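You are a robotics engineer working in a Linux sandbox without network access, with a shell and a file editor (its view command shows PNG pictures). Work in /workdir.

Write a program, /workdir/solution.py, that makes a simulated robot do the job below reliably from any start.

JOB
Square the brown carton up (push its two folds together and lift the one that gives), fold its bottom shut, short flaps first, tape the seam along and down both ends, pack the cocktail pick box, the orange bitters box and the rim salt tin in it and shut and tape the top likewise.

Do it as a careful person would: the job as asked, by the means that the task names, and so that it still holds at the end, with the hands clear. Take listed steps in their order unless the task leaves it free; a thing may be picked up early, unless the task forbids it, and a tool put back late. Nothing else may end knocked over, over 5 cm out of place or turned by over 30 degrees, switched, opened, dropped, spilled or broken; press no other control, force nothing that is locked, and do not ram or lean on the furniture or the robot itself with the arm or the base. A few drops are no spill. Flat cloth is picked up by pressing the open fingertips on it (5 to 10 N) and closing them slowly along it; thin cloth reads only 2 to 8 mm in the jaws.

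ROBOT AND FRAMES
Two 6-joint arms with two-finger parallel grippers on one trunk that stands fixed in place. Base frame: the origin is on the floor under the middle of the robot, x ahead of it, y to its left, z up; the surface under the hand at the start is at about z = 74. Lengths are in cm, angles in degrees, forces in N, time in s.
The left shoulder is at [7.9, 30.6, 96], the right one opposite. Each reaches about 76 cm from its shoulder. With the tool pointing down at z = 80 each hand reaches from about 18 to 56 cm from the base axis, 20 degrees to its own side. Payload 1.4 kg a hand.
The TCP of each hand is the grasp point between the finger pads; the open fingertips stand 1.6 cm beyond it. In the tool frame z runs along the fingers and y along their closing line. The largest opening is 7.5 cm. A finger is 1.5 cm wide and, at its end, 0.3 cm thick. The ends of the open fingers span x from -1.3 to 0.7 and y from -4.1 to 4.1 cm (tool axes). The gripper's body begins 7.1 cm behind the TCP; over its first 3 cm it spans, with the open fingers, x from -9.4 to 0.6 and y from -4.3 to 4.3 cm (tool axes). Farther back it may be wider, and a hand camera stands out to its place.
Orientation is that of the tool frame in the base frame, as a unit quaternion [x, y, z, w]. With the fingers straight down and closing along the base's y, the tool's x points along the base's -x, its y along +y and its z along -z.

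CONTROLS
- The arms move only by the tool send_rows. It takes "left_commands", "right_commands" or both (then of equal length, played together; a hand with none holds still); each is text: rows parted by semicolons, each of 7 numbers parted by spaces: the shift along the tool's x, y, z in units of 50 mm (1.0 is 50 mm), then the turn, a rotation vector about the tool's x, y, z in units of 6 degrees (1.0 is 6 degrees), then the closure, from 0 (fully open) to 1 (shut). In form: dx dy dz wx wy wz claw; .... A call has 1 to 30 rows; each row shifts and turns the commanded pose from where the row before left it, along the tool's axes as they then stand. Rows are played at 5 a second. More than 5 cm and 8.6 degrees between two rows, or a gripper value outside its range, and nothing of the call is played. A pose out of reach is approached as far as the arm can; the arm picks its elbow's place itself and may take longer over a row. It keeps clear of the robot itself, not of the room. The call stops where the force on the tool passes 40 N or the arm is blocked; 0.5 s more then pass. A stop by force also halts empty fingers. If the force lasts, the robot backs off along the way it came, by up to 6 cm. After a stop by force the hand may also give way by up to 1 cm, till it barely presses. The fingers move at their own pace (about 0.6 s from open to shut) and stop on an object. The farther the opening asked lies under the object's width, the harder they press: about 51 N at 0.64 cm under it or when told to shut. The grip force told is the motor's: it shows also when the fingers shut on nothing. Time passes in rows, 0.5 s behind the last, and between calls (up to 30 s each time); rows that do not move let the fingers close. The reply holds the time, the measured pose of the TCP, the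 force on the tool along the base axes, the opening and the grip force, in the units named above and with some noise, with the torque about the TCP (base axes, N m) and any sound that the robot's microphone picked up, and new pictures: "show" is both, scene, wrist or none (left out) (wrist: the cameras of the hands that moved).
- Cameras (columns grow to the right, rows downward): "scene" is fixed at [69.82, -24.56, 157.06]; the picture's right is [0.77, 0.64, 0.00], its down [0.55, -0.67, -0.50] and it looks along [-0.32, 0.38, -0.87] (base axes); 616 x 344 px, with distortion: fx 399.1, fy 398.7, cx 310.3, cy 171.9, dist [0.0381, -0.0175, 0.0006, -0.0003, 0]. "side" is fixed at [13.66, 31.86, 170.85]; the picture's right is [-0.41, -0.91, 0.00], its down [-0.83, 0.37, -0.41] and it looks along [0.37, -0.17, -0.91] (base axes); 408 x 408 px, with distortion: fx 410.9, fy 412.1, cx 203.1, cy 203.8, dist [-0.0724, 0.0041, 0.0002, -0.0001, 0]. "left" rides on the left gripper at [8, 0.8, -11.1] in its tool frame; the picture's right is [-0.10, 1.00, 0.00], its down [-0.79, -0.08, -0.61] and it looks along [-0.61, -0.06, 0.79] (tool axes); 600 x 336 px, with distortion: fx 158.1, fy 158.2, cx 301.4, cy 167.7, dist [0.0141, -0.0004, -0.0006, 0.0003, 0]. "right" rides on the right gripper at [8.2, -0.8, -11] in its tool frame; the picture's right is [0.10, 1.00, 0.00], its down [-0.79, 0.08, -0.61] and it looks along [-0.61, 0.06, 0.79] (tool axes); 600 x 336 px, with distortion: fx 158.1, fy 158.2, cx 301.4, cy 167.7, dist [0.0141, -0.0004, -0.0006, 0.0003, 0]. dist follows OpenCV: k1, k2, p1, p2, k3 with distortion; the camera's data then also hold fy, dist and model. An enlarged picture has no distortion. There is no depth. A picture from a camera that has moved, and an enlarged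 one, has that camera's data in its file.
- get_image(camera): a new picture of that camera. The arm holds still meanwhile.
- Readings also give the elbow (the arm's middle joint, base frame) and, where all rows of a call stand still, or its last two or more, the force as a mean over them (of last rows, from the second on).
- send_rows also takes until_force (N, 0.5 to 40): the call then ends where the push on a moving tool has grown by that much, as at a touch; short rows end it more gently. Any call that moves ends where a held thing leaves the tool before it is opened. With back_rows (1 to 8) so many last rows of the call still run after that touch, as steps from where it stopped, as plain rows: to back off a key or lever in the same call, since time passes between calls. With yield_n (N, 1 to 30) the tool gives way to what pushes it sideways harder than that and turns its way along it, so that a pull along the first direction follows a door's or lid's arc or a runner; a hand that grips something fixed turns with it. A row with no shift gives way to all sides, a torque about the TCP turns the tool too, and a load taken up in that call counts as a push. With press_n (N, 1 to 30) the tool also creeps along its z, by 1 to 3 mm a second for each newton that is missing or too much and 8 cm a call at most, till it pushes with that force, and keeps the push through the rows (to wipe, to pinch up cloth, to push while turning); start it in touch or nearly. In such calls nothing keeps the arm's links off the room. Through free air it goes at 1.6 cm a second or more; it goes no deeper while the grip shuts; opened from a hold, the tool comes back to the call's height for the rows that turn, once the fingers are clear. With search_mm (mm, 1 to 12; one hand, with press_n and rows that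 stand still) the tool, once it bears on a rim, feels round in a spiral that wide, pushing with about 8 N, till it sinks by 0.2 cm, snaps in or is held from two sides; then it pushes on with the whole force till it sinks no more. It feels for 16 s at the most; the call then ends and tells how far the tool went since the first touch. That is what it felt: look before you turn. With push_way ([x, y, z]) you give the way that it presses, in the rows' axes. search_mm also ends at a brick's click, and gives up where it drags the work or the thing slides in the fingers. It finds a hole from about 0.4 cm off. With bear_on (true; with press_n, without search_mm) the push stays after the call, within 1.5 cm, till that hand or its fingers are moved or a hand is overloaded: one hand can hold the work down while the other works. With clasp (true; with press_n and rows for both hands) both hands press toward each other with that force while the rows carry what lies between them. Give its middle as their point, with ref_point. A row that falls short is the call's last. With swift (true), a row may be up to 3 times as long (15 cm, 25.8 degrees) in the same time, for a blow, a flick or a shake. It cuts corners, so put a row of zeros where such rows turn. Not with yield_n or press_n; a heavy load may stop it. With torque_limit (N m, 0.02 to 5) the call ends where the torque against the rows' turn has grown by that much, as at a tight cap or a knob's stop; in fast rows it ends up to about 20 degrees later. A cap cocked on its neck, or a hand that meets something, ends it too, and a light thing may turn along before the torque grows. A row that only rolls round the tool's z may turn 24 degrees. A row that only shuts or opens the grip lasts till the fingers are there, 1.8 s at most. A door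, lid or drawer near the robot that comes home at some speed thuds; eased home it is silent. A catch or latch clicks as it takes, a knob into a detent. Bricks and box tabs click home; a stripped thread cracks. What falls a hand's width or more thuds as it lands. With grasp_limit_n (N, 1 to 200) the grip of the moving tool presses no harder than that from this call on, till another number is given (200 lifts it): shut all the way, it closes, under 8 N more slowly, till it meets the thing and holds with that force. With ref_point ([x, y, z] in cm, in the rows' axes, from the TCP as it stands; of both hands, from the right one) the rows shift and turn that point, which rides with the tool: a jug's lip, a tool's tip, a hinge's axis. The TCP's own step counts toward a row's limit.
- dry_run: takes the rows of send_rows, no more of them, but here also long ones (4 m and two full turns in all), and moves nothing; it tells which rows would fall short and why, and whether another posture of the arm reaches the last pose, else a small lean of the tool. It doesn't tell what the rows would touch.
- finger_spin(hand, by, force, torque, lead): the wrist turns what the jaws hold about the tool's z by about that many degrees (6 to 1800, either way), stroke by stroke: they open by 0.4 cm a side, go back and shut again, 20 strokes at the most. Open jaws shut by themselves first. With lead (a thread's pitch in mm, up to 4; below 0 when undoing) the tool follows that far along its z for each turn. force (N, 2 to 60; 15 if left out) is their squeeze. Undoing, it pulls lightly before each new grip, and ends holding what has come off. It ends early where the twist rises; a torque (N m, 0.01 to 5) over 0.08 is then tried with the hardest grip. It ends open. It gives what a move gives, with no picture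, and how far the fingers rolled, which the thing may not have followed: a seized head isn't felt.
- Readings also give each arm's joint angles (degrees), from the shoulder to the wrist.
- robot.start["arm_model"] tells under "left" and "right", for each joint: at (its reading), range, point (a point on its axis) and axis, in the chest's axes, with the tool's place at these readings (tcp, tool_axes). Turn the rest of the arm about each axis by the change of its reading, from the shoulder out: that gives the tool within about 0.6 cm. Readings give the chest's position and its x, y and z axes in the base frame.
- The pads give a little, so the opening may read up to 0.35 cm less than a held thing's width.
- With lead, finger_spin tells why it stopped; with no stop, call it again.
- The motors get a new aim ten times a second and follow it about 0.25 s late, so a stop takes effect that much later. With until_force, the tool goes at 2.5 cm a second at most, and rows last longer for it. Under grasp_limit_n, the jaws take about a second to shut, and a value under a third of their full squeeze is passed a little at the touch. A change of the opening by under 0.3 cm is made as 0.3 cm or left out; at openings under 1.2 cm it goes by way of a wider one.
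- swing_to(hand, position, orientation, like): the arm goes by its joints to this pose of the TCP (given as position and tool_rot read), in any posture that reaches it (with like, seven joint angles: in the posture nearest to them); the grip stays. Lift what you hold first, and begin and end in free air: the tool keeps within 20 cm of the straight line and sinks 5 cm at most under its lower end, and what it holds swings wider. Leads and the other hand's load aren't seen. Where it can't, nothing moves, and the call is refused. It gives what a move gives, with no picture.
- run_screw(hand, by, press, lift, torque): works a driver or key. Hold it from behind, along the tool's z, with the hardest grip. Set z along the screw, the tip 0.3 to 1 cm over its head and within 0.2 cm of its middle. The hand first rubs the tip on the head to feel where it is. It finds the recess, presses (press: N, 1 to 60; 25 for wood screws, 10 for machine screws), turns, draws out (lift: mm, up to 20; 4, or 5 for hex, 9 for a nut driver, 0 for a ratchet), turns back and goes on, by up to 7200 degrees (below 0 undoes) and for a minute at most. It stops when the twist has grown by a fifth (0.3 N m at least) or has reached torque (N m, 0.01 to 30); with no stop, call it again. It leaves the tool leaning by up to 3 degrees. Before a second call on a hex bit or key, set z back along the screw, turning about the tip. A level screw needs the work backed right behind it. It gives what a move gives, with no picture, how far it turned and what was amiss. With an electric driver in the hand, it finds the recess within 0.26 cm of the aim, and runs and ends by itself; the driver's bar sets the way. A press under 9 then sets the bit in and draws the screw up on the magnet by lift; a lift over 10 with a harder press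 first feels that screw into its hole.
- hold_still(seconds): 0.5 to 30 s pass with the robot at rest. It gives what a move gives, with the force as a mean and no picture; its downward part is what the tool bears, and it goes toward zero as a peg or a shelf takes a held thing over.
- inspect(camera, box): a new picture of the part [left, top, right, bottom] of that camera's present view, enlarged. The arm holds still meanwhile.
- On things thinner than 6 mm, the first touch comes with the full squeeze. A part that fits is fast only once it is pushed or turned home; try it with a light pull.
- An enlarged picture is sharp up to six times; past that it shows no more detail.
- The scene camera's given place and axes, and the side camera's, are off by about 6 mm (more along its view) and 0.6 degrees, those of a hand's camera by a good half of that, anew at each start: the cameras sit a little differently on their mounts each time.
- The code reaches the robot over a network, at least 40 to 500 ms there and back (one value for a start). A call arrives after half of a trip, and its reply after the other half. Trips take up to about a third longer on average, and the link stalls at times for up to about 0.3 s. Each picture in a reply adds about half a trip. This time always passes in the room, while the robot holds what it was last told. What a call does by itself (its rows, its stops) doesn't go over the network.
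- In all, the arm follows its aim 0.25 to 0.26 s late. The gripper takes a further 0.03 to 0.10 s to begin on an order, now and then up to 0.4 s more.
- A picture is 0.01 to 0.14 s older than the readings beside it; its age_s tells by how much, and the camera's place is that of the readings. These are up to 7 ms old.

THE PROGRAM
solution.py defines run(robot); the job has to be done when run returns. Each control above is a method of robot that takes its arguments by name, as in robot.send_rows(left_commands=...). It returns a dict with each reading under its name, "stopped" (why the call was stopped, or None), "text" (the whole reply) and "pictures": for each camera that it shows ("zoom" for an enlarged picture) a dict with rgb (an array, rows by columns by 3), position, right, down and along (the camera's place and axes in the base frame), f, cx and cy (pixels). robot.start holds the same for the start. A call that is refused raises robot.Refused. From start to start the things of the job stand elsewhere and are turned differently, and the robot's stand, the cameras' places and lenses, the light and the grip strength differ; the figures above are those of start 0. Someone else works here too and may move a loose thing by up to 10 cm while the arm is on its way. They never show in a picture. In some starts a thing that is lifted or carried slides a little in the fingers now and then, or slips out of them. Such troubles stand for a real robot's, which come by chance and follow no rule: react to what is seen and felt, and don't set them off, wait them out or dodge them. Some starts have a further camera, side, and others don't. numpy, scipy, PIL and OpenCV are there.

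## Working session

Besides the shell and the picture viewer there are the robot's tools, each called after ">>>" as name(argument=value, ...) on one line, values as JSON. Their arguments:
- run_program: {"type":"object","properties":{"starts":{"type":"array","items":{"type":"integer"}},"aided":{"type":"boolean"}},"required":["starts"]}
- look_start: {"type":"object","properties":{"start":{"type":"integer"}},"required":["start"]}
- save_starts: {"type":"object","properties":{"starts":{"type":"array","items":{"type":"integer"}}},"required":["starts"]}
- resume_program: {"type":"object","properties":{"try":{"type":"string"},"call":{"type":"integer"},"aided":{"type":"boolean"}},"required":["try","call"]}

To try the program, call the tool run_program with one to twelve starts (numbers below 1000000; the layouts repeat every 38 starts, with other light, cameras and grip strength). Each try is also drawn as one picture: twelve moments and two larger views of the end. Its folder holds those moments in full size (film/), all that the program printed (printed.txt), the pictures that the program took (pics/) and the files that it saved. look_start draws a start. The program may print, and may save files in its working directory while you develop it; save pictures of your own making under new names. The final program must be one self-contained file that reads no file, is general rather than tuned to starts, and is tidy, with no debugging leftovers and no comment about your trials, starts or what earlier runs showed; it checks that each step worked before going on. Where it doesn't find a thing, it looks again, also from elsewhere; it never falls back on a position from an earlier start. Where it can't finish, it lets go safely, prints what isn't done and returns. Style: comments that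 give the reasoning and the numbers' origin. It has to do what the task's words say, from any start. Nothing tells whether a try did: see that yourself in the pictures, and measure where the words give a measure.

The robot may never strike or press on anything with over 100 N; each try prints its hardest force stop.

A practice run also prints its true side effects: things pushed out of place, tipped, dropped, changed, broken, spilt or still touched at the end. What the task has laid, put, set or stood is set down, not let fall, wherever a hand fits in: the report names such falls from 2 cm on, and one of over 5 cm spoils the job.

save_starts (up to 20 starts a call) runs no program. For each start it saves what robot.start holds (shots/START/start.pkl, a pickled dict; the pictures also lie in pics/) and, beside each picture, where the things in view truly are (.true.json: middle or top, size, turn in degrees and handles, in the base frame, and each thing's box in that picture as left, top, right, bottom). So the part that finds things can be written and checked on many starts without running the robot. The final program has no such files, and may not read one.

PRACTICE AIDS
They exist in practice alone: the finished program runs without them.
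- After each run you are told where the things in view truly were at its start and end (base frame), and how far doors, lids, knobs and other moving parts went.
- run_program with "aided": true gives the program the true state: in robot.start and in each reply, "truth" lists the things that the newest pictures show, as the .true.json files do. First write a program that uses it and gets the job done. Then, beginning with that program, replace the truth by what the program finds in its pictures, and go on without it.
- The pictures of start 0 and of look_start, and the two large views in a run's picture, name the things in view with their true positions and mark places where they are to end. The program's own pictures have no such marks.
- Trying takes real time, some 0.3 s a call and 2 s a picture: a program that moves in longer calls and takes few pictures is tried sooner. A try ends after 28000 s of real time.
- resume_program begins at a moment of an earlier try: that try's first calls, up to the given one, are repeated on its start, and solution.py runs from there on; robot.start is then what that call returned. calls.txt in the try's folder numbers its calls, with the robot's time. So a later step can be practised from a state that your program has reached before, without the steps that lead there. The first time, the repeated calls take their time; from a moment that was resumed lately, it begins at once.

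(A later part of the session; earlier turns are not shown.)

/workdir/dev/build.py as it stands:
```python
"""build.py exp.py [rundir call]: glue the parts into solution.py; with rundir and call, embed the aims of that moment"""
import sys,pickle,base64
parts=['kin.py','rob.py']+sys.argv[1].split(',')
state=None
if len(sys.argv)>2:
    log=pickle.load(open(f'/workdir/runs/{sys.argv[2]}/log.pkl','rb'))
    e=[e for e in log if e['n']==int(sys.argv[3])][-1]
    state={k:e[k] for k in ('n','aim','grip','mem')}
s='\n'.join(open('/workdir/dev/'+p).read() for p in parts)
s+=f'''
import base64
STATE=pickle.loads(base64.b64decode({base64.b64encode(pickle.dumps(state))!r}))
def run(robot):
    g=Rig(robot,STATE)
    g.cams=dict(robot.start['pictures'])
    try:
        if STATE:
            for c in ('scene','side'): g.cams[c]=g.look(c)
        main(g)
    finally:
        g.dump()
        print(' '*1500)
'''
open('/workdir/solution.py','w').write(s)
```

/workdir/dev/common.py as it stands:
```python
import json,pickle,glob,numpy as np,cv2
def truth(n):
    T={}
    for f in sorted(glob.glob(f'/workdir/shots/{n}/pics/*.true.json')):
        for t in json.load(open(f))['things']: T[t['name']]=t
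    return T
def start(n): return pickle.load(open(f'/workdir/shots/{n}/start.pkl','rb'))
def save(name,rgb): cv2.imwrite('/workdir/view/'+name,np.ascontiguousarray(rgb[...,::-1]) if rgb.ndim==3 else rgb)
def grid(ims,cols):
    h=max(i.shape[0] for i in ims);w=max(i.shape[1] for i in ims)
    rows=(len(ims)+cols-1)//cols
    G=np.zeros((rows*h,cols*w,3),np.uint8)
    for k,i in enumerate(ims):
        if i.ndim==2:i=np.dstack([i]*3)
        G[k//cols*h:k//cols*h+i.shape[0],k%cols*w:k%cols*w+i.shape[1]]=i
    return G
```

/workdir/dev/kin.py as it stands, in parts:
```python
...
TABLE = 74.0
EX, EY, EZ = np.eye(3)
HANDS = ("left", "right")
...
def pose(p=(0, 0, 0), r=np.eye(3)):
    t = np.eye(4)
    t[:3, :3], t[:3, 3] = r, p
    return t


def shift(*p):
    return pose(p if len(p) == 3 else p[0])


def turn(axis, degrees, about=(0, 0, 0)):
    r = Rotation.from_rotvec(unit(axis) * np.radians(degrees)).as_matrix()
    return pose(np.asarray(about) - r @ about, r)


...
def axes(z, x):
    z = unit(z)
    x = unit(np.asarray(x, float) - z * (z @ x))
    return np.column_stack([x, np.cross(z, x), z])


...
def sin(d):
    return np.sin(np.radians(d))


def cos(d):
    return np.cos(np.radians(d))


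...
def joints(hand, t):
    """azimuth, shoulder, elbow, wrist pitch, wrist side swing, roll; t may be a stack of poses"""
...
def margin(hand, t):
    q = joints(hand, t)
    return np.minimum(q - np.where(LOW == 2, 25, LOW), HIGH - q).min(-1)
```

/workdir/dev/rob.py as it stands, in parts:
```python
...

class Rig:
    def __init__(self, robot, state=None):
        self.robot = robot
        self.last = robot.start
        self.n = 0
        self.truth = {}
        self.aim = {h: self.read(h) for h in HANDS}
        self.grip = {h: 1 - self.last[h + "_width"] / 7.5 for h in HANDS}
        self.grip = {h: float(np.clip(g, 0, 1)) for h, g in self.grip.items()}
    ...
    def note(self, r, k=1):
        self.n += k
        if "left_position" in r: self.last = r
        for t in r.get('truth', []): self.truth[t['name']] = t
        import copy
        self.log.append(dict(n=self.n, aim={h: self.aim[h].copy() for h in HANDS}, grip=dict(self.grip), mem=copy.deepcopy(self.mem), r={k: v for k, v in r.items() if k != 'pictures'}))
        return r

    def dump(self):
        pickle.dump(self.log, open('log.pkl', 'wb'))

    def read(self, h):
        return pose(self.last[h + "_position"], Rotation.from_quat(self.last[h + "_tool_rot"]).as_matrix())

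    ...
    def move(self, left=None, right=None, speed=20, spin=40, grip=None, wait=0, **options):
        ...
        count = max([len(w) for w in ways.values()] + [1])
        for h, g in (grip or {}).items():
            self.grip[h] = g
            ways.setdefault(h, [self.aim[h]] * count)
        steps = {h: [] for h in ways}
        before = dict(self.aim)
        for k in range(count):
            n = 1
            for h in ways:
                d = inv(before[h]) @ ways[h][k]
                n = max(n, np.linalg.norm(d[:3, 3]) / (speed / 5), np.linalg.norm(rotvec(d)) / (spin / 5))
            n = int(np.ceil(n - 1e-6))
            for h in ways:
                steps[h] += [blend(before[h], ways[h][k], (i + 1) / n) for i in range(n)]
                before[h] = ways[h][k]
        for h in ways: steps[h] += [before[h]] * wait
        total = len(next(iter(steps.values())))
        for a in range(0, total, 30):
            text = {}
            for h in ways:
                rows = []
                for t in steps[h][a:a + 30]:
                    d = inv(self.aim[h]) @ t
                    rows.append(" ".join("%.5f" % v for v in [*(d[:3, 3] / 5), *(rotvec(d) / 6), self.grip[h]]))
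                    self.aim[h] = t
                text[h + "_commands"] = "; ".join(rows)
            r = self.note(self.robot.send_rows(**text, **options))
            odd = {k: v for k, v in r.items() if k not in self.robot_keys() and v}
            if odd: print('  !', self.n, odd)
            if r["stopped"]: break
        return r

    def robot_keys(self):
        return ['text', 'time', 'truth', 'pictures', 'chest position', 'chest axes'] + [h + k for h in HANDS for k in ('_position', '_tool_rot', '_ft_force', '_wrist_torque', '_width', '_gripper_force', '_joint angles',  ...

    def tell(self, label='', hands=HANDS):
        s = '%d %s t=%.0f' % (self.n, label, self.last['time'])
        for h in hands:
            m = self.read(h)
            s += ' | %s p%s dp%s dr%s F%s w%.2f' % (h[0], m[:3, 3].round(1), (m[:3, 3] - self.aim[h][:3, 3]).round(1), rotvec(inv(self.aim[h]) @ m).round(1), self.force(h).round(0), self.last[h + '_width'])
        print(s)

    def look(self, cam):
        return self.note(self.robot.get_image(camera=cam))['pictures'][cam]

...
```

>>> run_program(starts=[21], aided=true)

```text
start 21: the program ran to its end; ended at 48 s after 38 calls; force stops 0; side effects: none; picture: runs/004_start21/film.png
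truly, at the start (base frame, cm): brown carton middle [34.8, 12.3, 74.2], turned -90.0 degrees; cocktail pick box middle [43.9, 40.0, 76.0], turned -80.0 degrees; brown carton inside top [30.3, 12.3, 81.8], turned -90.0 degrees; orange bitters box middle [52.8, 41.5, 76.9], turned -80.0 degrees; rim salt tin middle [34.7, 38.4, 76.8], turned -80.0 degrees; brown carton back bottom flap middle [25.9, -2.7, 75.1], turned to 0.0 degrees (shut 90.0, open 0.0); brown carton back wall middle [34.8, -2.7, 75.1], turned to 178.0 degrees (shut 90.0, open 0.0); brown carton front bottom flap middle [25.9, 12.3, 74.2], turned to 0.0 degrees (shut 90.0, open 0.0); brown carton left bottom flap middle [26.3, 15.3, 74.8], turned to 0.0 degrees (shut 90.0, open 0.0); brown carton left wall middle [34.8, 15.3, 74.8], turned to 2.0 degrees (shut 90.0, open 0.0); brown carton back top flap middle [43.7, -2.7, 75.1], turned to 0.0 degrees (shut 90.0, open 0.0); brown carton front top flap middle [43.7, 12.3, 74.2], turned to 0.0 degrees (shut 90.0, open 0.0); brown carton left top flap middle [43.3, 15.3, 74.8], turned to 0.0 degrees (shut 90.0, open 0.0); red tape gun middle [37.3, -28.9, 77.8], turned 0.0 degrees; tape gun board middle [37.8, -29.2, 74.4], turned -90.0 degrees; gift board middle [43.4, 39.9, 74.4], turned -80.0 degrees
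truly, at the end (base frame, cm): brown carton middle [34.8, 12.3, 74.2], turned -90.0 degrees; cocktail pick box middle [43.9, 40.0, 76.0], turned -80.0 degrees; brown carton inside top [30.3, 12.3, 81.8], turned -90.0 degrees; orange bitters box middle [52.8, 41.5, 76.9], turned -80.0 degrees; rim salt tin middle [34.7, 38.4, 76.8], turned -80.0 degrees; brown carton right wall middle [34.8, -5.7, 74.4], turned to 2.0 degrees (shut 90.0, open 0.0); brown carton right top flap middle [43.3, -5.7, 74.4], turned to -0.0 degrees (shut 90.0, open 0.0); red tape gun middle [37.3, -28.9, 77.8], turned 0.0 degrees; brown carton back wall middle [34.8, -2.7, 75.1], turned to 178.0 degrees (shut 90.0, open 0.0); brown carton back top flap middle [43.7, -2.7, 75.1], turned to 0.0 degrees (shut 90.0, open 0.0); tape gun board middle [37.8, -29.2, 74.4], turned -90.0 degrees; brown carton right bottom flap middle [26.3, -5.7, 74.4], turned to -0.0 degrees (shut 90.0, open 0.0); brown carton back bottom flap middle [25.9, -2.7, 75.1], turned to 0.0 degrees (shut 90.0, open 0.0); brown carton left wall middle [34.8, 15.3, 74.8], turned to 2.0 degrees (shut 90.0, open 0.0); brown carton left top flap middle [43.3, 15.3, 74.8], turned to 0.0 degrees (shut 90.0, open 0.0); brown carton left bottom flap middle [26.3, 15.3, 74.8], turned to 0.0 degrees (shut 90.0, open 0.0)
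truly, parts that move: brown carton back bottom flap turns from 90 (shut) to 0 (open) degrees: 0 at the start, 0 to 0 on the way, 0 at the end; brown carton back wall turns from 90 (shut) to 0 (open) degrees: 178 at the start, 178 to 178 on the way, 178 at the end; brown carton front bottom flap turns from 90 (shut) to 0 (open) degrees: 0 at the start, 0 to 0 on the way, 0 at the end; brown carton left bottom flap turns from 90 (shut) to 0 (open) degrees: 0 at the start, 0 to 0 on the way, 0 at the end; brown carton left wall turns from 90 (shut) to 0 (open) degrees: 2 at the start, 2 to 2 on the way, 2 at the end; brown carton back top flap turns from 90 (shut) to 0 (open) degrees: 0 at the start, 0 to 0 on the way, 0 at the end; brown carton front top flap turns from 90 (shut) to 0 (open) degrees: 0 at the start, 0 to 0 on the way, 0 at the end; brown carton left top flap turns from 90 (shut) to 0 (open) degrees: 0 at the start, 0 to 0 on the way, 0 at the end
right_mean force': [0.4, 0.21, -1.23]}
36  t=41 | l p[35.2 25.4 92.2] dp[0.2 0.4 0.2] dr[ 0.2 -0.   0.3] F[-2. -0. -0.] w7.49 | r p[ 38.2 -15.1  86.3] dp[-6.8  2.4  2.3] dr[-0.2  1.9  0.2] F[ 0. -0. -1.] w0.00
  ! 37 {'stopped': "stopped in row 12 (right hand): the force on the tool changed by as much as was asked; the commanded pose now lies on the row's line, as far along as the tool got", 'stopped in row 12 (right hand)': "the force on the tool changed by as much as was asked; the commanded pose now lies on the row's line, as far along as the tool got"}
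37 until t=46 | l p[35.1 25.4 92.2] dp[0.1 0.4 0.2] dr[ 0.3 -0.   0.3] F[-0.  0.  0.] w7.49 | r p[ 37.6 -14.8  75.6] dp[-7.4  2.7  5.6] dr[-0.2  1.9 -0.1] F[2. 0. 3.] w0.00
  ! 38 {'left_mean force': [-0.13, -0.29, -0.14], 'right_mean force': [-0.36, 0.39, -1.06]}
38  t=48 | l p[35.1 25.4 92.2] dp[0.1 0.4 0.2] dr[ 0.3 -0.   0.3] F[-1. -0. -0.] w7.49 | r p[ 38.3 -14.9  85.4] dp[-6.7  2.6  5.4] dr[-0.1  1.9  0.1] F[-1. -0. -1.] w0.00
```

```bash
cd /workdir; d=$(ls -d runs/* | tail -1); echo $d; cat $d/printed.txt; ls $d $d/pics | grep -v json | tr '\n' ' '
```

```text
runs/004_start21
[ 59.1    1.4  100.33  77.96  -0.08  58.87] [-59.2, 1.4, 0.0, 100.3, 78.0, 89.9, -59.0]
[50.46 29.87 72.84 77.13 -0.02 50.23] [50.5, 29.8, 0.0, 73.0, 77.1, 90.0, 50.3]
0  t=0 | l p[16.  54.  99.2] dp[0. 0. 0.] dr[0. 0. 0.] F[-0. -1. -0.] w7.49 | r p[27.3  1.2 95.3] dp[0. 0. 0.] dr[0. 0. 0.] F[-0. -0. -1.] w7.49
1  t=2 | l p[35.1 25.4 92.2] dp[0.1 0.4 0.2] dr[ 0.2 -0.   0.2] F[-3.  1. -0.] w7.49 | r p[ 34.9 -10.   92.1] dp[-0.1 -0.   0.1] dr[-0.  -0.2  0.1] F[-1. -0.  0.] w7.49
  ! 2 {'left_mean force': [-2.43, 0.51, -0.47], 'right_mean force': [-0.29, 0.0, 0.25]}
2 wait t=4 | l p[35.2 25.4 92.2] dp[0.1 0.4 0.2] dr[ 0.2 -0.   0.3] F[-2.  0. -1.] w7.49 | r p[ 34.9 -10.   92.1] dp[-0.1 -0.   0.1] dr[-0.  -0.2  0.1] F[-1.  0.  0.] w7.49
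  ! 3 {'left_mean force': [-2.24, 0.32, -0.44], 'right_mean force': [-0.25, -0.22, 0.37]}
3 wait t=5 | l p[35.2 25.4 92.2] dp[0.1 0.4 0.2] dr[ 0.2 -0.   0.3] F[-2.  2. -0.] w7.49 | r p[ 34.9 -10.   92.1] dp[-0.1 -0.   0.1] dr[ 0.1 -0.2  0.1] F[-1. -0.  0.] w7.49
  ! 6 {'right hand out of reach, approached as far as the arm can': 'row 6 (row 6: joint 4 at its end (1 is at the shoulder); short by 3.1 cm and 3.0 degrees)'}
6  t=8 | l p[35.2 25.4 92.2] dp[0.2 0.4 0.2] dr[ 0.2 -0.   0.3] F[-3.  0.  0.] w7.49 | r p[ 41.  -26.1  90.3] dp[-1.   2.9  0.3] dr[-0.4 -3.7  0.4] F[-4. -0.  0.] w7.49
  ! 9 {'right hand out of reach, approached as far as the arm can': 'row 2 (row 2: joint 4 at its end (1 is at the shoulder); short by 2.5 cm and 2.0 degrees)'}
9  t=10 | l p[35.2 25.4 92.2] dp[0.1 0.4 0.2] dr[ 0.2 -0.   0.3] F[-2.  1.  0.] w7.49 | r p[ 45.  -26.   89.1] dp[-7.   3.   2.1] dr[-0.4  1.8  0.1] F[-5.  0. -0.] w7.49
  ! 12 {'left_mean force': [-1.89, 0.01, -0.2], 'right_mean force': [1.14, -0.37, 0.24]}
12  t=12 | l p[35.2 25.4 92.2] dp[0.1 0.4 0.2] dr[ 0.2 -0.   0.3] F[-2.  0. -0.] w7.49 | r p[ 23.5 -26.1  90.7] dp[-6.5  2.9  2.7] dr[ 0.1  1.9 -0.1] F[ 2. -0. -0.] w7.49
  ! 15 {'left_mean force': [-2.08, -0.24, -0.18], 'right_mean force': [-2.56, -0.94, -0.41]}
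15  t=16 | l p[35.2 25.4 92.2] dp[0.1 0.4 0.2] dr[ 0.2 -0.   0.3] F[-1. -0. -0.] w7.49 | r p[ 40.8 -17.4  88.2] dp[-7.2  2.6  2.2] dr[ 1.7  1.1 -0.1] F[-2. -1. -1.] w7.49
  ! 18 {'left_mean force': [-1.89, 0.05, -0.47], 'right_mean force': [2.5, -0.07, 0.15]}
18  t=20 | l p[35.2 25.4 92.2] dp[0.1 0.4 0.2] dr[ 0.2 -0.   0.3] F[-2.  0. -1.] w7.49 | r p[ 40.9 -35.2  88.1] dp[-7.1  2.8  2.1] dr[-1.8  1.   0.3] F[2. 0. 0.] w7.49
21  t=23 | l p[35.2 25.4 92.2] dp[0.1 0.4 0.2] dr[ 0.2 -0.   0.3] F[-2. -0.  0.] w7.49 | r p[ 38.1 -14.8  86.3] dp[-6.9  2.7  2.3] dr[-0.2  1.8 -0.1] F[2. 1. 1.] w0.00
  ! 22 {'left_mean force': [-2.25, 0.28, -0.38], 'right_mean force': [-0.27, -0.24, 1.24]}
22 z78.0 t=25 | r p[ 37.8 -14.9  80.4] dp[-7.2  2.6  2.4] dr[-0.1  1.8  0. ] F[0. 1. 2.] w0.00
  ! 24 {'left_mean force': [-2.44, 0.23, -0.84], 'right_mean force': [-0.22, -0.17, 1.04]}
24 z77.0 t=27 | r p[ 37.8 -14.9  79.5] dp[-7.2  2.6  2.5] dr[-0.2  1.7 -0.1] F[ 1. -0.  1.] w0.00
  ! 25 {'left_mean force': [-2.03, 0.48, -0.31], 'right_mean force': [-1.5, -1.04, 0.74]}
25 z76.5 t=28 | r p[ 37.7 -14.9  78.9] dp[-7.3  2.6  2.4] dr[-0.1  1.8 -0.1] F[-2. -2.  1.] w0.00
  ! 26 {'left_mean force': [-2.02, 0.46, -0.39], 'right_mean force': [-0.87, -0.22, 1.13]}
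26 z76.0 t=29 | r p[ 37.7 -14.8  78.4] dp[-7.3  2.7  2.4] dr[-0.2  1.8 -0.2] F[-2. -0.  2.] w0.00
  ! 27 {'left_mean force': [-2.07, 0.4, -0.51], 'right_mean force': [-0.16, -0.19, 1.15]}
27 z75.5 t=31 | r p[ 37.6 -14.8  77.9] dp[-7.4  2.7  2.4] dr[-0.2  1.7 -0.1] F[-1.  0.  1.] w0.00
  ! 28 {'left_mean force': [-2.03, 0.09, -0.65], 'right_mean force': [-1.06, -0.24, 0.95]}
28 z75.0 t=32 | r p[ 37.7 -14.8  77.4] dp[-7.3  2.7  2.4] dr[-0.1  1.9 -0.1] F[-0. -0.  1.] w0.00
  ! 30 {'left_mean force': [-1.85, -0.05, -0.46], 'right_mean force': [0.01, -0.01, 1.25]}
30 z74.5 t=34 | r p[ 37.7 -14.8  76.9] dp[-7.3  2.7  2.4] dr[-0.2  1.7 -0.1] F[-0.  0.  1.] w0.00
  ! 31 {'left_mean force': [-2.34, 0.23, -0.25], 'right_mean force': [-0.44, -0.7, 1.08]}
31 z74.0 t=35 | r p[ 37.7 -14.7  76.4] dp[-7.3  2.8  2.4] dr[-0.1  1.8 -0.2] F[-1.  0.  0.] w0.00
  ! 32 {'left_mean force': [-2.13, 0.29, -0.29], 'right_mean force': [1.27, -0.75, 7.97]}
32 z73.0 t=36 | r p[ 37.6 -14.7  75.6] dp[-7.4  2.8  2.6] dr[-0.1  1.8 -0.2] F[ 0. -1.  9.] w0.00
  ! 33 {'left_mean force': [-2.14, 0.25, -0.51], 'right_mean force': [0.28, -1.39, 25.39]}
33 z72.0 t=37 | r p[ 37.5 -14.8  75.4] dp[-7.5  2.8  3.4] dr[ 0.   2.1 -0.1] F[ 1. -1. 26.] w0.00
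  ! 35 {'left_mean force': [-2.12, 0.28, -0.4], 'right_mean force': [1.03, -1.39, 25.12]}
35 wait t=39 | l p[35.2 25.4 92.2] dp[0.2 0.4 0.2] dr[ 0.2 -0.   0.3] F[-2.  0. -1.] w7.49 | r p[ 37.5 -14.8  75.4] dp[-7.5  2.8  3.4] dr[ 0.   2.1 -0.1] F[ 1. -1. 25.] w0.00
  ! 36 {'left_mean force': [-2.21, 0.29, -0.05], 'right_mean force': [0.4, 0.21, -1.23]}
36  t=41 | l p[35.2 25.4 92.2] dp[0.2 0.4 0.2] dr[ 0.2 -0.   0.3] F[-2. -0. -0.] w7.49 | r p[ 38.2 -15.1  86.3] dp[-6.8  2.4  2.3] dr[-0.2  1.9  0.2] F[ 0. -0. -1.] w0.00
  ! 37 {'stopped': "stopped in row 12 (right hand): the force on the tool changed by as much as was asked; the commanded pose now lies on the row's line, as far along as the tool got", 'stopped in row 12 (right hand)': "the force on the tool changed by as much as was asked; the commanded pose now lies on the row's line, as far along as the tool got"}
37 until t=46 | l p[35.1 25.4 92.2] dp[0.1 0.4 0.2] dr[ 0.3 -0.   0.3] F[-0.  0.  0.] w7.49 | r p[ 37.6 -14.8  75.6] dp[-7.4  2.7  5.6] dr[-0.2  1.9 -0.1] F[2. 0. 3.] w0.00
  ! 38 {'left_mean force': [-0.13, -0.29, -0.14], 'right_mean force': [-0.36, 0.39, -1.06]}
38  t=48 | l p[35.1 25.4 92.2] dp[0.1 0.4 0.2] dr[ 0.3 -0.   0.3] F[-1. -0. -0.] w7.49 | r p[ 38.3 -14.9  85.4] dp[-6.7  2.6  5.4] dr[-0.1  1.9  0.1] F[-1. -0. -1.] w0.00
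                                                                                                                                                                                                                                                                                                                                                                                                                                                                                                                                                                                                                                                                                                                                                                                                                                                                                                                                                                                                                                                                                                                                                                                                                                                                                                                                                                                                                                                                                                                                                            
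runs/004_start21: calls.txt film film.png log.pkl pics printed.txt solution.py  runs/004_start21/pics: 000_left.png 000_right.png 000_scene.png 000_side.png 005_right.png 006_left.png 008_right.png 009_zoom.png 011_right.png 012_zoom.png 015_right.png 016_zoom.png 018_right.png 019_zoom.png 022_right.png 023_zoom.png 027_zoom.png 034_zoom.png 040_zoom.png 
```

```bash
cd /workdir/dev; cat > pics.py <<'E'
"""pics.py run pattern [cols] [from] [to] [scale]: contact sheet of a run's pictures"""
import sys,os
from common import *
run=sys.argv[1]
if run=='last': run=sorted(os.listdir('/workdir/runs'))[-1]
fs=sorted(f for p in sys.argv[2].split(',') for f in glob.glob(f'/workdir/runs/{run}/pics/*{p}*.png') if not os.path.basename(f).startswith('000'))
a=sys.argv[3:]+[None]*4
cols=int(a[0] or 3); fs=fs[int(a[1] or 0):int(a[2] or 999)]; sc=float(a[3] or 1)
ims=[]
for f in fs:
    im=cv2.imread(f)[...,::-1].copy()
    if sc!=1: im=cv2.resize(im,None,fx=sc,fy=sc,interpolation=cv2.INTER_AREA)
    cv2.putText(im,os.path.basename(f)[:-4],(3,15),0,0.5,(255,255,0),1);ims.append(im)
save('p.png',grid(ims,cols));print(len(fs))
E
python3 pics.py last zoom,005_,011_,022_,015_ 3
```

```text
12
```

View /workdir/view/p.png

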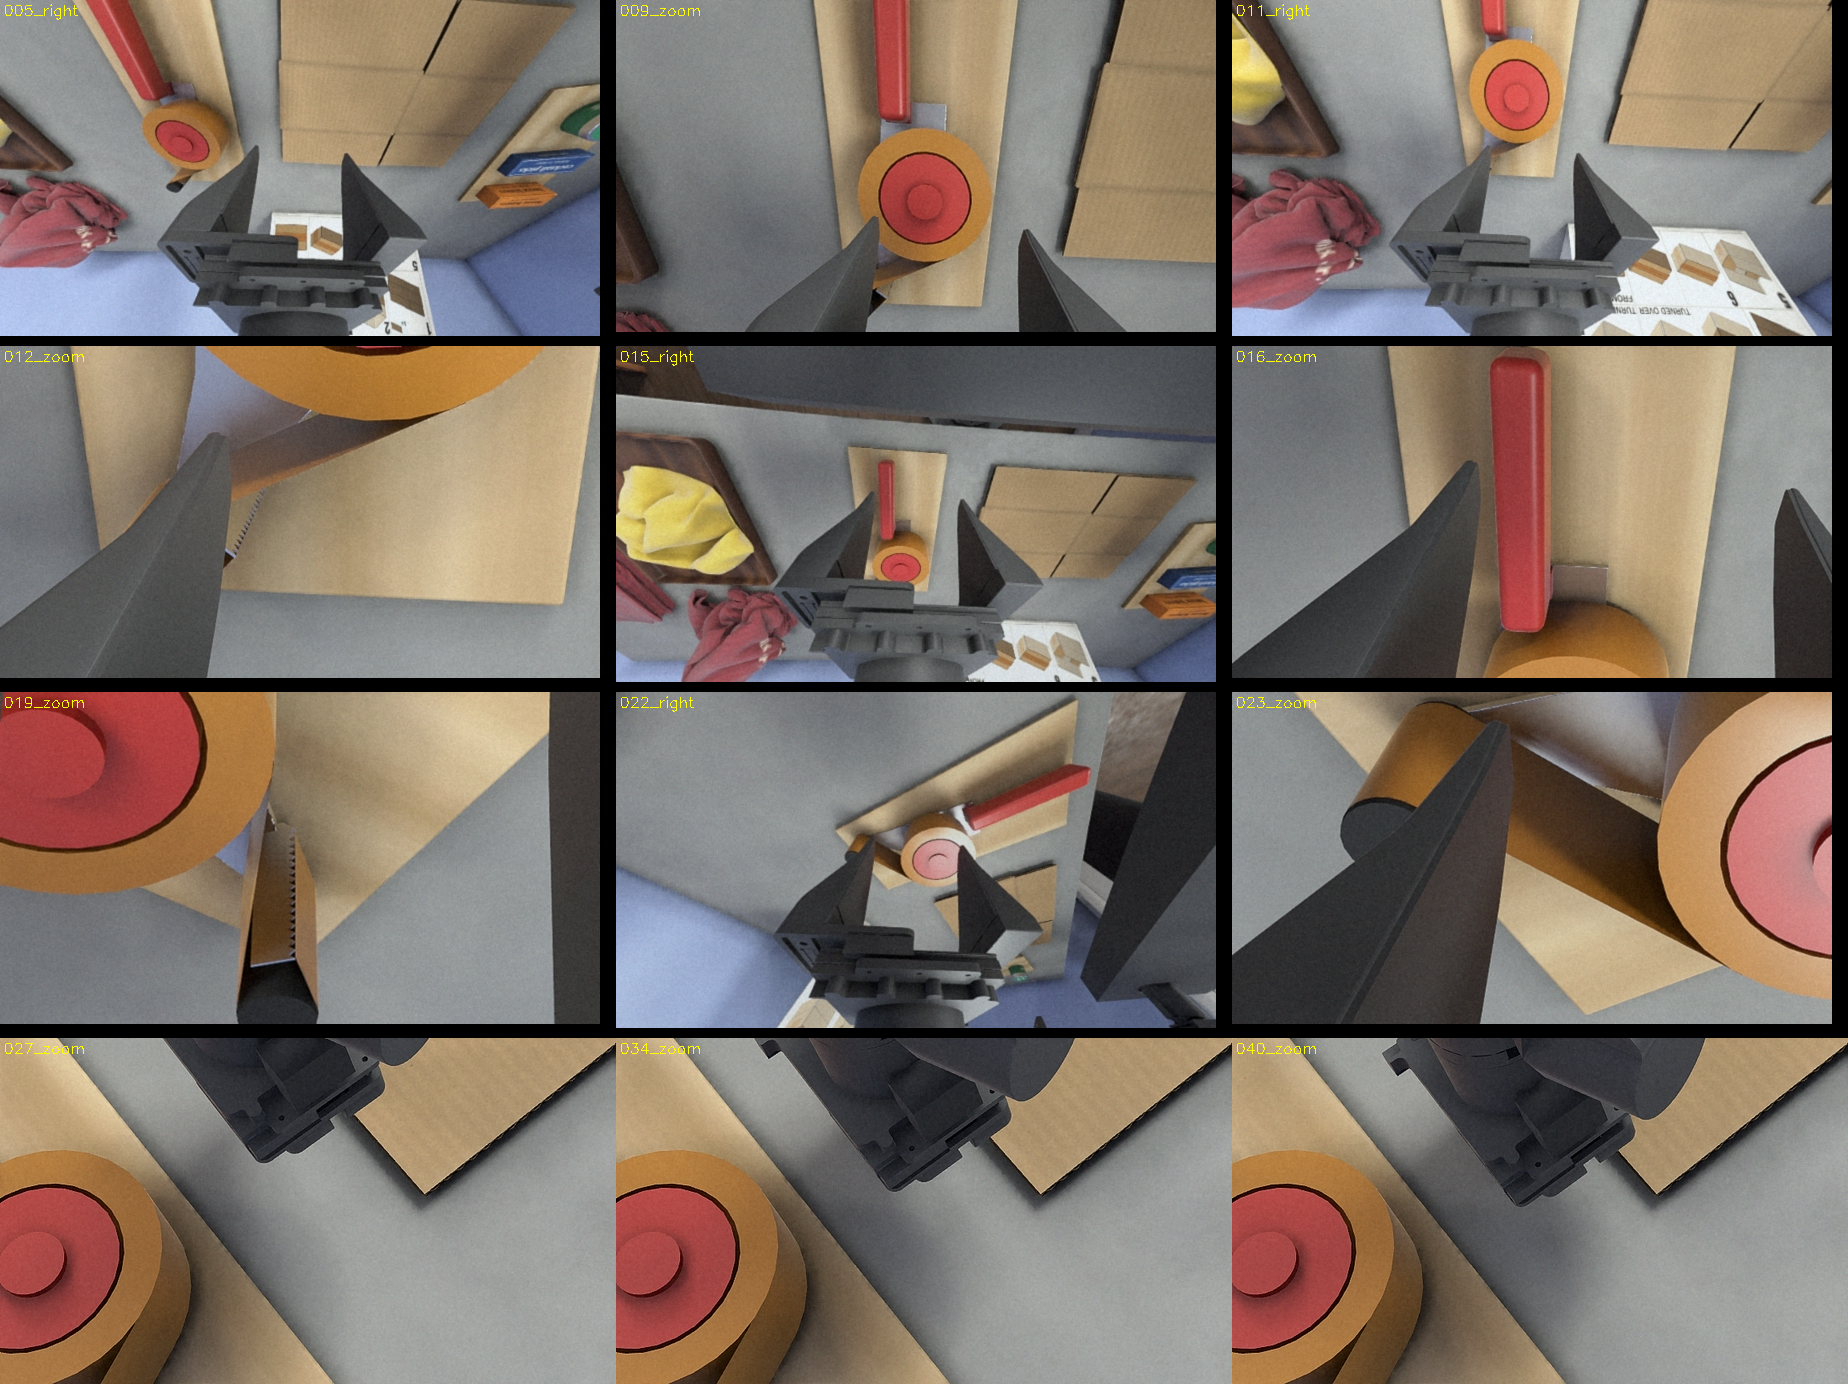

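```bash
cd /workdir/dev; cat >> common.py <<'E'
def loadpic(f):
    p=json.load(open(f[:-4]+'.json'))
    for k in ('position','right','down','along'): p[k]=np.array(p[k])
    p['rgb']=cv2.imread(f)[...,::-1].copy()
    return p
def project(p,P):
    d=np.asarray(P,float)-p['position'];z=d@p['along'];x=d@p['right']/z;y=d@p['down']/z
    k1,k2,p1,p2,k3=p.get('dist',[0]*5);r=x*x+y*y;s=1+k1*r+k2*r*r+k3*r**3
    return np.stack([p['cx']+p['f']*(x*s+2*p1*x*y+p2*(r+2*x*x)),p['cy']+p.get('fy',p['f'])*(y*s+p1*(r+2*y*y)+2*p2*x*y)],-1)
def ortho(p,O,A,B,ar,br,res=30,step=1):
    a=np.arange(ar[0],ar[1],1/res);b=np.arange(br[1],br[0],-1/res)
    P=np.array(O)+a[None,:,None]*np.array(A)+b[:,None,None]*np.array(B)
    uv=project(p,P).astype(np.float32)
    im=cv2.remap(p['rgb'],uv[...,0],uv[...,1],cv2.INTER_CUBIC)
    for i in range(int(np.ceil(ar[0])),int(ar[1])+1):
        for j in range(int(np.ceil(br[0])),int(br[1])+1):
            if i%step==0 and j%step==0: cv2.circle(im,(int((i-ar[0])*res),int((br[1]-j)*res)),2 if i%5==0 and j%5==0 else 1,(0,255,255),-1)
        if i%5==0: cv2.putText(im,str(i),(int((i-ar[0])*res),12),0,0.45,(255,255,0),1)
    for j in range(int(np.ceil(br[0])),int(br[1])+1):
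        if j%5==0: cv2.putText(im,str(j),(0,int((br[1]-j)*res)),0,0.45,(255,255,0),1)
    return im
E
python3 -c "
from common import *
R='/workdir/runs/'
a=ortho(loadpic(R+'003_start21/pics/001_zoom.png'),(37.3,-28.9,80.3),(1,0,0),(0,1,0),(-18,18),(-9,9),25)
b=ortho(loadpic(R+'003_start21/pics/002_zoom.png'),(37.3,-28.9,80.3),(1,0,0),(0,1,0),(6,18),(-7,0.5),60)
c=ortho(loadpic(R+'004_start21/pics/016_zoom.png'),(37.3,-28.9,79.4),(1,0,0),(0,1,0),(-18,18),(-9,9),25)
d=ortho(loadpic(R+'004_start21/pics/009_zoom.png'),(37.3,-28.9,80.2),(1,0,0),(0,1,0),(-18,18),(-9,9),25)
e=ortho(loadpic(R+'003_start4/pics/006_zoom.png'),(27.29,-2.84-4.0,95.28),(-1,0,0),(0,0,-1),(-13,12),(-14,4),25)
f=ortho(loadpic(R+'003_start4/pics/006_zoom.png'),(27.29,-2.84,95.28),(-1,0,0),(0,0,-1),(-13,12),(-17,1),25)
save('p.png',grid([a,b,c,d,e,f],2))
"
```

```text
(no output)
```

View /workdir/view/p.png

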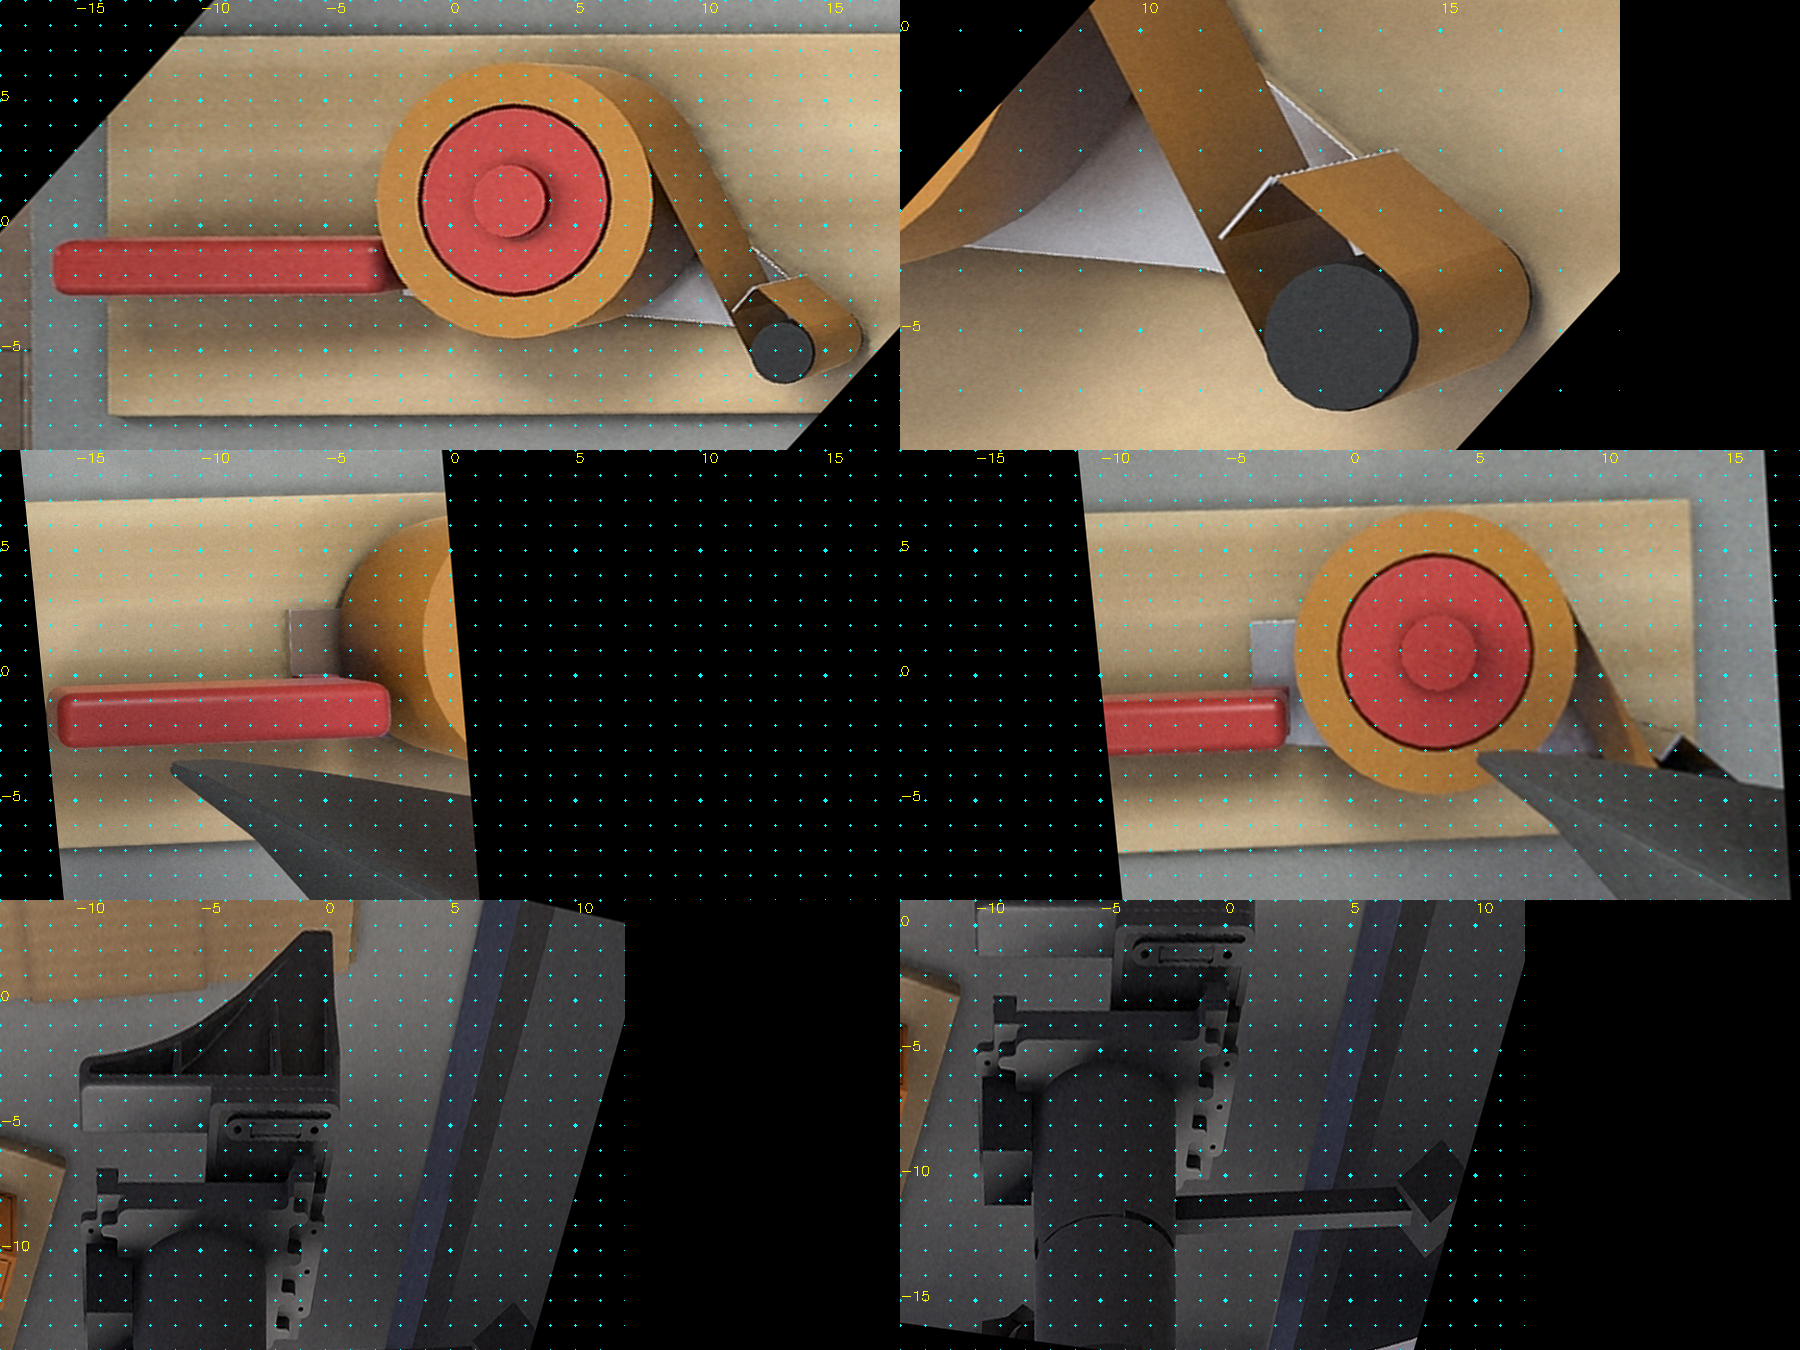

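```bash
cd /workdir/dev
python3 - <<'E'
s=open('rob.py').read()
s=s.replace("'_elbow', ","'_elbow', '_mean force', ")
s=s.replace("""            if r["stopped"]: break
""","""            for h in ways:
                if r["stopped"] or any(k.startswith(h + " hand out of reach") for k in r):
                    self.aim[h] = self.read(h)
            self.log[-1]['aim'] = {h: self.aim[h].copy() for h in HANDS}
            if r["stopped"]: break
""")
s=s.replace("class Rig:","""_LOG = []
def print(*a):
    _LOG.append(' '.join(str(x) for x in a))

def down(p, yaw=0, pitch=0, side=0):
    return pose(p, (turn(EZ, yaw) @ turn(EX, side) @ turn(EY, -pitch))[:3, :3] @ axes(-EZ, -EX))

def tip(t):
    return t @ shift(0, 0, -1.6)

class Rig:""")
s=s.replace("        pickle.dump(self.log, open('log.pkl', 'wb'))","        pickle.dump(self.log, open('log.pkl', 'wb'))\n        open('log.txt', 'w').write('\\n'.join(_LOG) + '\\n')")
s=s.replace("        total = len(","""        for h in ways:
            m = margin(h, np.array(steps[h]))
            if m.min() < 1: print('  ! margin', h, joints(h, steps[h][int(m.argmin())]))
        total = len(""")
s+='''
    def carton(self):
        T = {t['name']: t for t in self.log[-1]['r'].get('truth', [])}
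        a = lambda k: '%.0f' % T['brown carton ' + k]['now'] if 'brown carton ' + k in T else '-'
        c = T.get('brown carton', {})
        print('     carton', c.get('centre'), c.get('yaw'), c.get('tilt'), 'wall L/R/B', a('left wall'), a('right wall'), a('back wall'), 'bottom LRFB', *[a(k + ' bottom flap') for k in ('left', 'right', 'front', 'back')], 'top', *[a(k + ' top flap') for k in ('left', 'right', 'front', 'back')])
'''
open('rob.py','w').write(s)
s=open('build.py').read().replace("        print(' '*1500)\n","")
open('build.py','w').write(s)
E
cat > L <<'E'
#!/bin/bash
d=/workdir/runs/${1:-$(ls /workdir/runs | tail -1)}; echo $d; cut -c1-260 $d/log.txt
E
chmod +x L
cat > e2.py <<'E'
def main(g):
    c = g.truth['brown carton']
    F = shift(c['centre'][0], c['centre'][1], TABLE) @ turn(EZ, c['yaw'] + 90)
    g.mem['F'] = F
    Lp = lambda y, z: F @ tip(down((0, y, z), side=-48))
    Rp = lambda y, z: F @ tip(down((0, y, z), side=48))
    g.move(left=Lp(12.5, 6), right=Rp(-27.5, 6), grip={'left': 1, 'right': 1}); g.tell()
    g.move(left=Lp(12, .3), right=Rp(-27, .3), speed=8, wait=2); g.tell(); g.carton()
    g.move(left=Lp(10.7, .3), right=Rp(-25.7, .3), speed=3, wait=2); g.tell(); g.carton()
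    g.move(left=Lp(10.4, .3), right=Rp(-25.0, .3), speed=3, wait=2); g.tell(); g.carton()
    arc = lambda r, a: Rp(-10.5 - r * cos(a), .3 + r * sin(a))
    for r, a in [(14, 0), (13.7, 4), (13.4, 10), (13, 20), (12, 30), (11, 45), (11, 60), (11, 75), (11, 90), (11, 75), (11, 60), (11, 45), (11, 75), (11, 105), (11, 120), (11, 130), (11, 100), (11, 80), (11, 60)]:
        g.move(right=arc(r, a), speed=5, wait=1); g.tell('a%d' % a); g.carton()
    g.note(g.robot.hold_still(seconds=10)); g.carton()
    g.look('scene')
E
python3 build.py e2.py
```

```text
(no output)
```

>>> run_program(starts=[4], aided=true)

```text
start 4: the program ran to its end; ended at 47 s after 25 calls; force stops 0; side effects: gift bitters is still touched; picture: runs/005_start4/film.png
truly, at the start (base frame, cm): brown carton middle [36.4, 1.4, 74.2], turned -86.0 degrees; cocktail pick box middle [50.9, 31.5, 76.0], turned 161.0 degrees; brown carton inside top [32.0, 1.0, 81.8], turned -86.0 degrees; orange bitters box middle [48.0, 23.0, 76.9], turned 161.0 degrees; rim salt tin middle [54.0, 40.3, 76.8], turned 161.0 degrees; brown carton front bottom flap middle [27.5, 0.7, 74.2], turned to 0.0 degrees (shut 90.0, open 0.0); brown carton left bottom flap middle [27.7, 3.8, 74.8], turned to 0.0 degrees (shut 90.0, open 0.0); brown carton back bottom flap middle [28.6, -14.2, 75.1], turned to 0.0 degrees (shut 90.0, open 0.0); brown carton left wall middle [36.2, 4.4, 74.8], turned to 2.0 degrees (shut 90.0, open 0.0); brown carton back wall middle [37.5, -13.6, 75.1], turned to 178.0 degrees (shut 90.0, open 0.0); brown carton right bottom flap middle [29.2, -17.2, 74.4], turned to -0.0 degrees (shut 90.0, open 0.0); brown carton right wall middle [37.7, -16.6, 74.4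], turned to 2.0 degrees (shut 90.0, open 0.0); brown carton left top flap middle [44.7, 5.0, 74.8], turned to 0.0 degrees (shut 90.0, open 0.0); brown carton front top flap middle [45.3, 2.0, 74.2], turned to 0.0 degrees (shut 90.0, open 0.0); brown carton back top flap middle [46.3, -13.0, 75.1], turned to 0.0 degrees (shut 90.0, open 0.0); brown carton right top flap middle [46.1, -16.0, 74.4], turned to -0.0 degrees (shut 90.0, open 0.0)
truly, at the end (base frame, cm): brown carton middle [36.4, 2.7, 74.2], turned -86.0 degrees; cocktail pick box middle [51.2, 31.5, 76.0], turned 161.0 degrees; brown carton inside top [31.9, 2.4, 81.9], turned -86.0 degrees; orange bitters box middle [48.9, 21.2, 77.7], turned 157.0 degrees; rim salt tin middle [54.2, 40.4, 76.8], turned 161.0 degrees; brown carton left wall middle [36.2, 5.7, 74.8], turned to 2.0 degrees (shut 90.0, open 0.0); brown carton back wall middle [37.5, -12.2, 75.1], turned to 178.0 degrees (shut 90.0, open 0.0); brown carton right wall middle [37.7, -15.3, 74.4], turned to 2.0 degrees (shut 90.0, open 0.0); brown carton left bottom flap middle [27.7, 5.1, 74.8], turned to 0.0 degrees (shut 90.0, open 0.0); brown carton left top flap middle [44.6, 6.3, 74.8], turned to 0.0 degrees (shut 90.0, open 0.0); brown carton right top flap middle [46.1, -14.6, 74.4], turned to -0.0 degrees (shut 90.0, open 0.0); brown carton right bottom flap middle [29.2, -15.8, 74.4], turned to -0.1 degrees (shut 90.0, open 0.0); brown carton front bottom flap middle [27.5, 2.1, 74.2], turned to -0.0 degrees (shut 90.0, open 0.0); brown carton back top flap middle [46.3, -11.6, 75.1], turned to 0.1 degrees (shut 90.0, open 0.0); brown carton front top flap middle [45.2, 3.4, 74.2], turned to 0.0 degrees (shut 90.0, open 0.0);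 brown carton back bottom flap middle [28.6, -12.9, 75.1], turned to 0.1 degrees (shut 90.0, open 0.0)
truly, parts that move: brown carton front bottom flap turns from 90 (shut) to 0 (open) degrees: 0 at the start, 0 to 0 on the way, -0 at the end; brown carton left bottom flap turns from 90 (shut) to 0 (open) degrees: 0 at the start, 0 to 0 on the way, 0 at the end; brown carton back bottom flap turns from 90 (shut) to 0 (open) degrees: 0 at the start, 0 to 0.1 on the way, 0.1 at the end; brown carton left wall turns from 90 (shut) to 0 (open) degrees: 2 at the start, 2 to 2 on the way, 2 at the end; brown carton back wall turns from 90 (shut) to 0 (open) degrees: 178 at the start, 178 to 178 on the way, 178 at the end; brown carton right bottom flap turns from 90 (shut) to 0 (open) degrees: -0 at the start, -0.1 to -0 on the way, -0.1 at the end; brown carton right wall turns from 90 (shut) to 0 (open) degrees: 2 at the start, 2 to 2 on the way, 2 at the end; brown carton left top flap turns from 90 (shut) to 0 (open) degrees: 0 at the start, 0 to 0 on the way, 0 at the end
```

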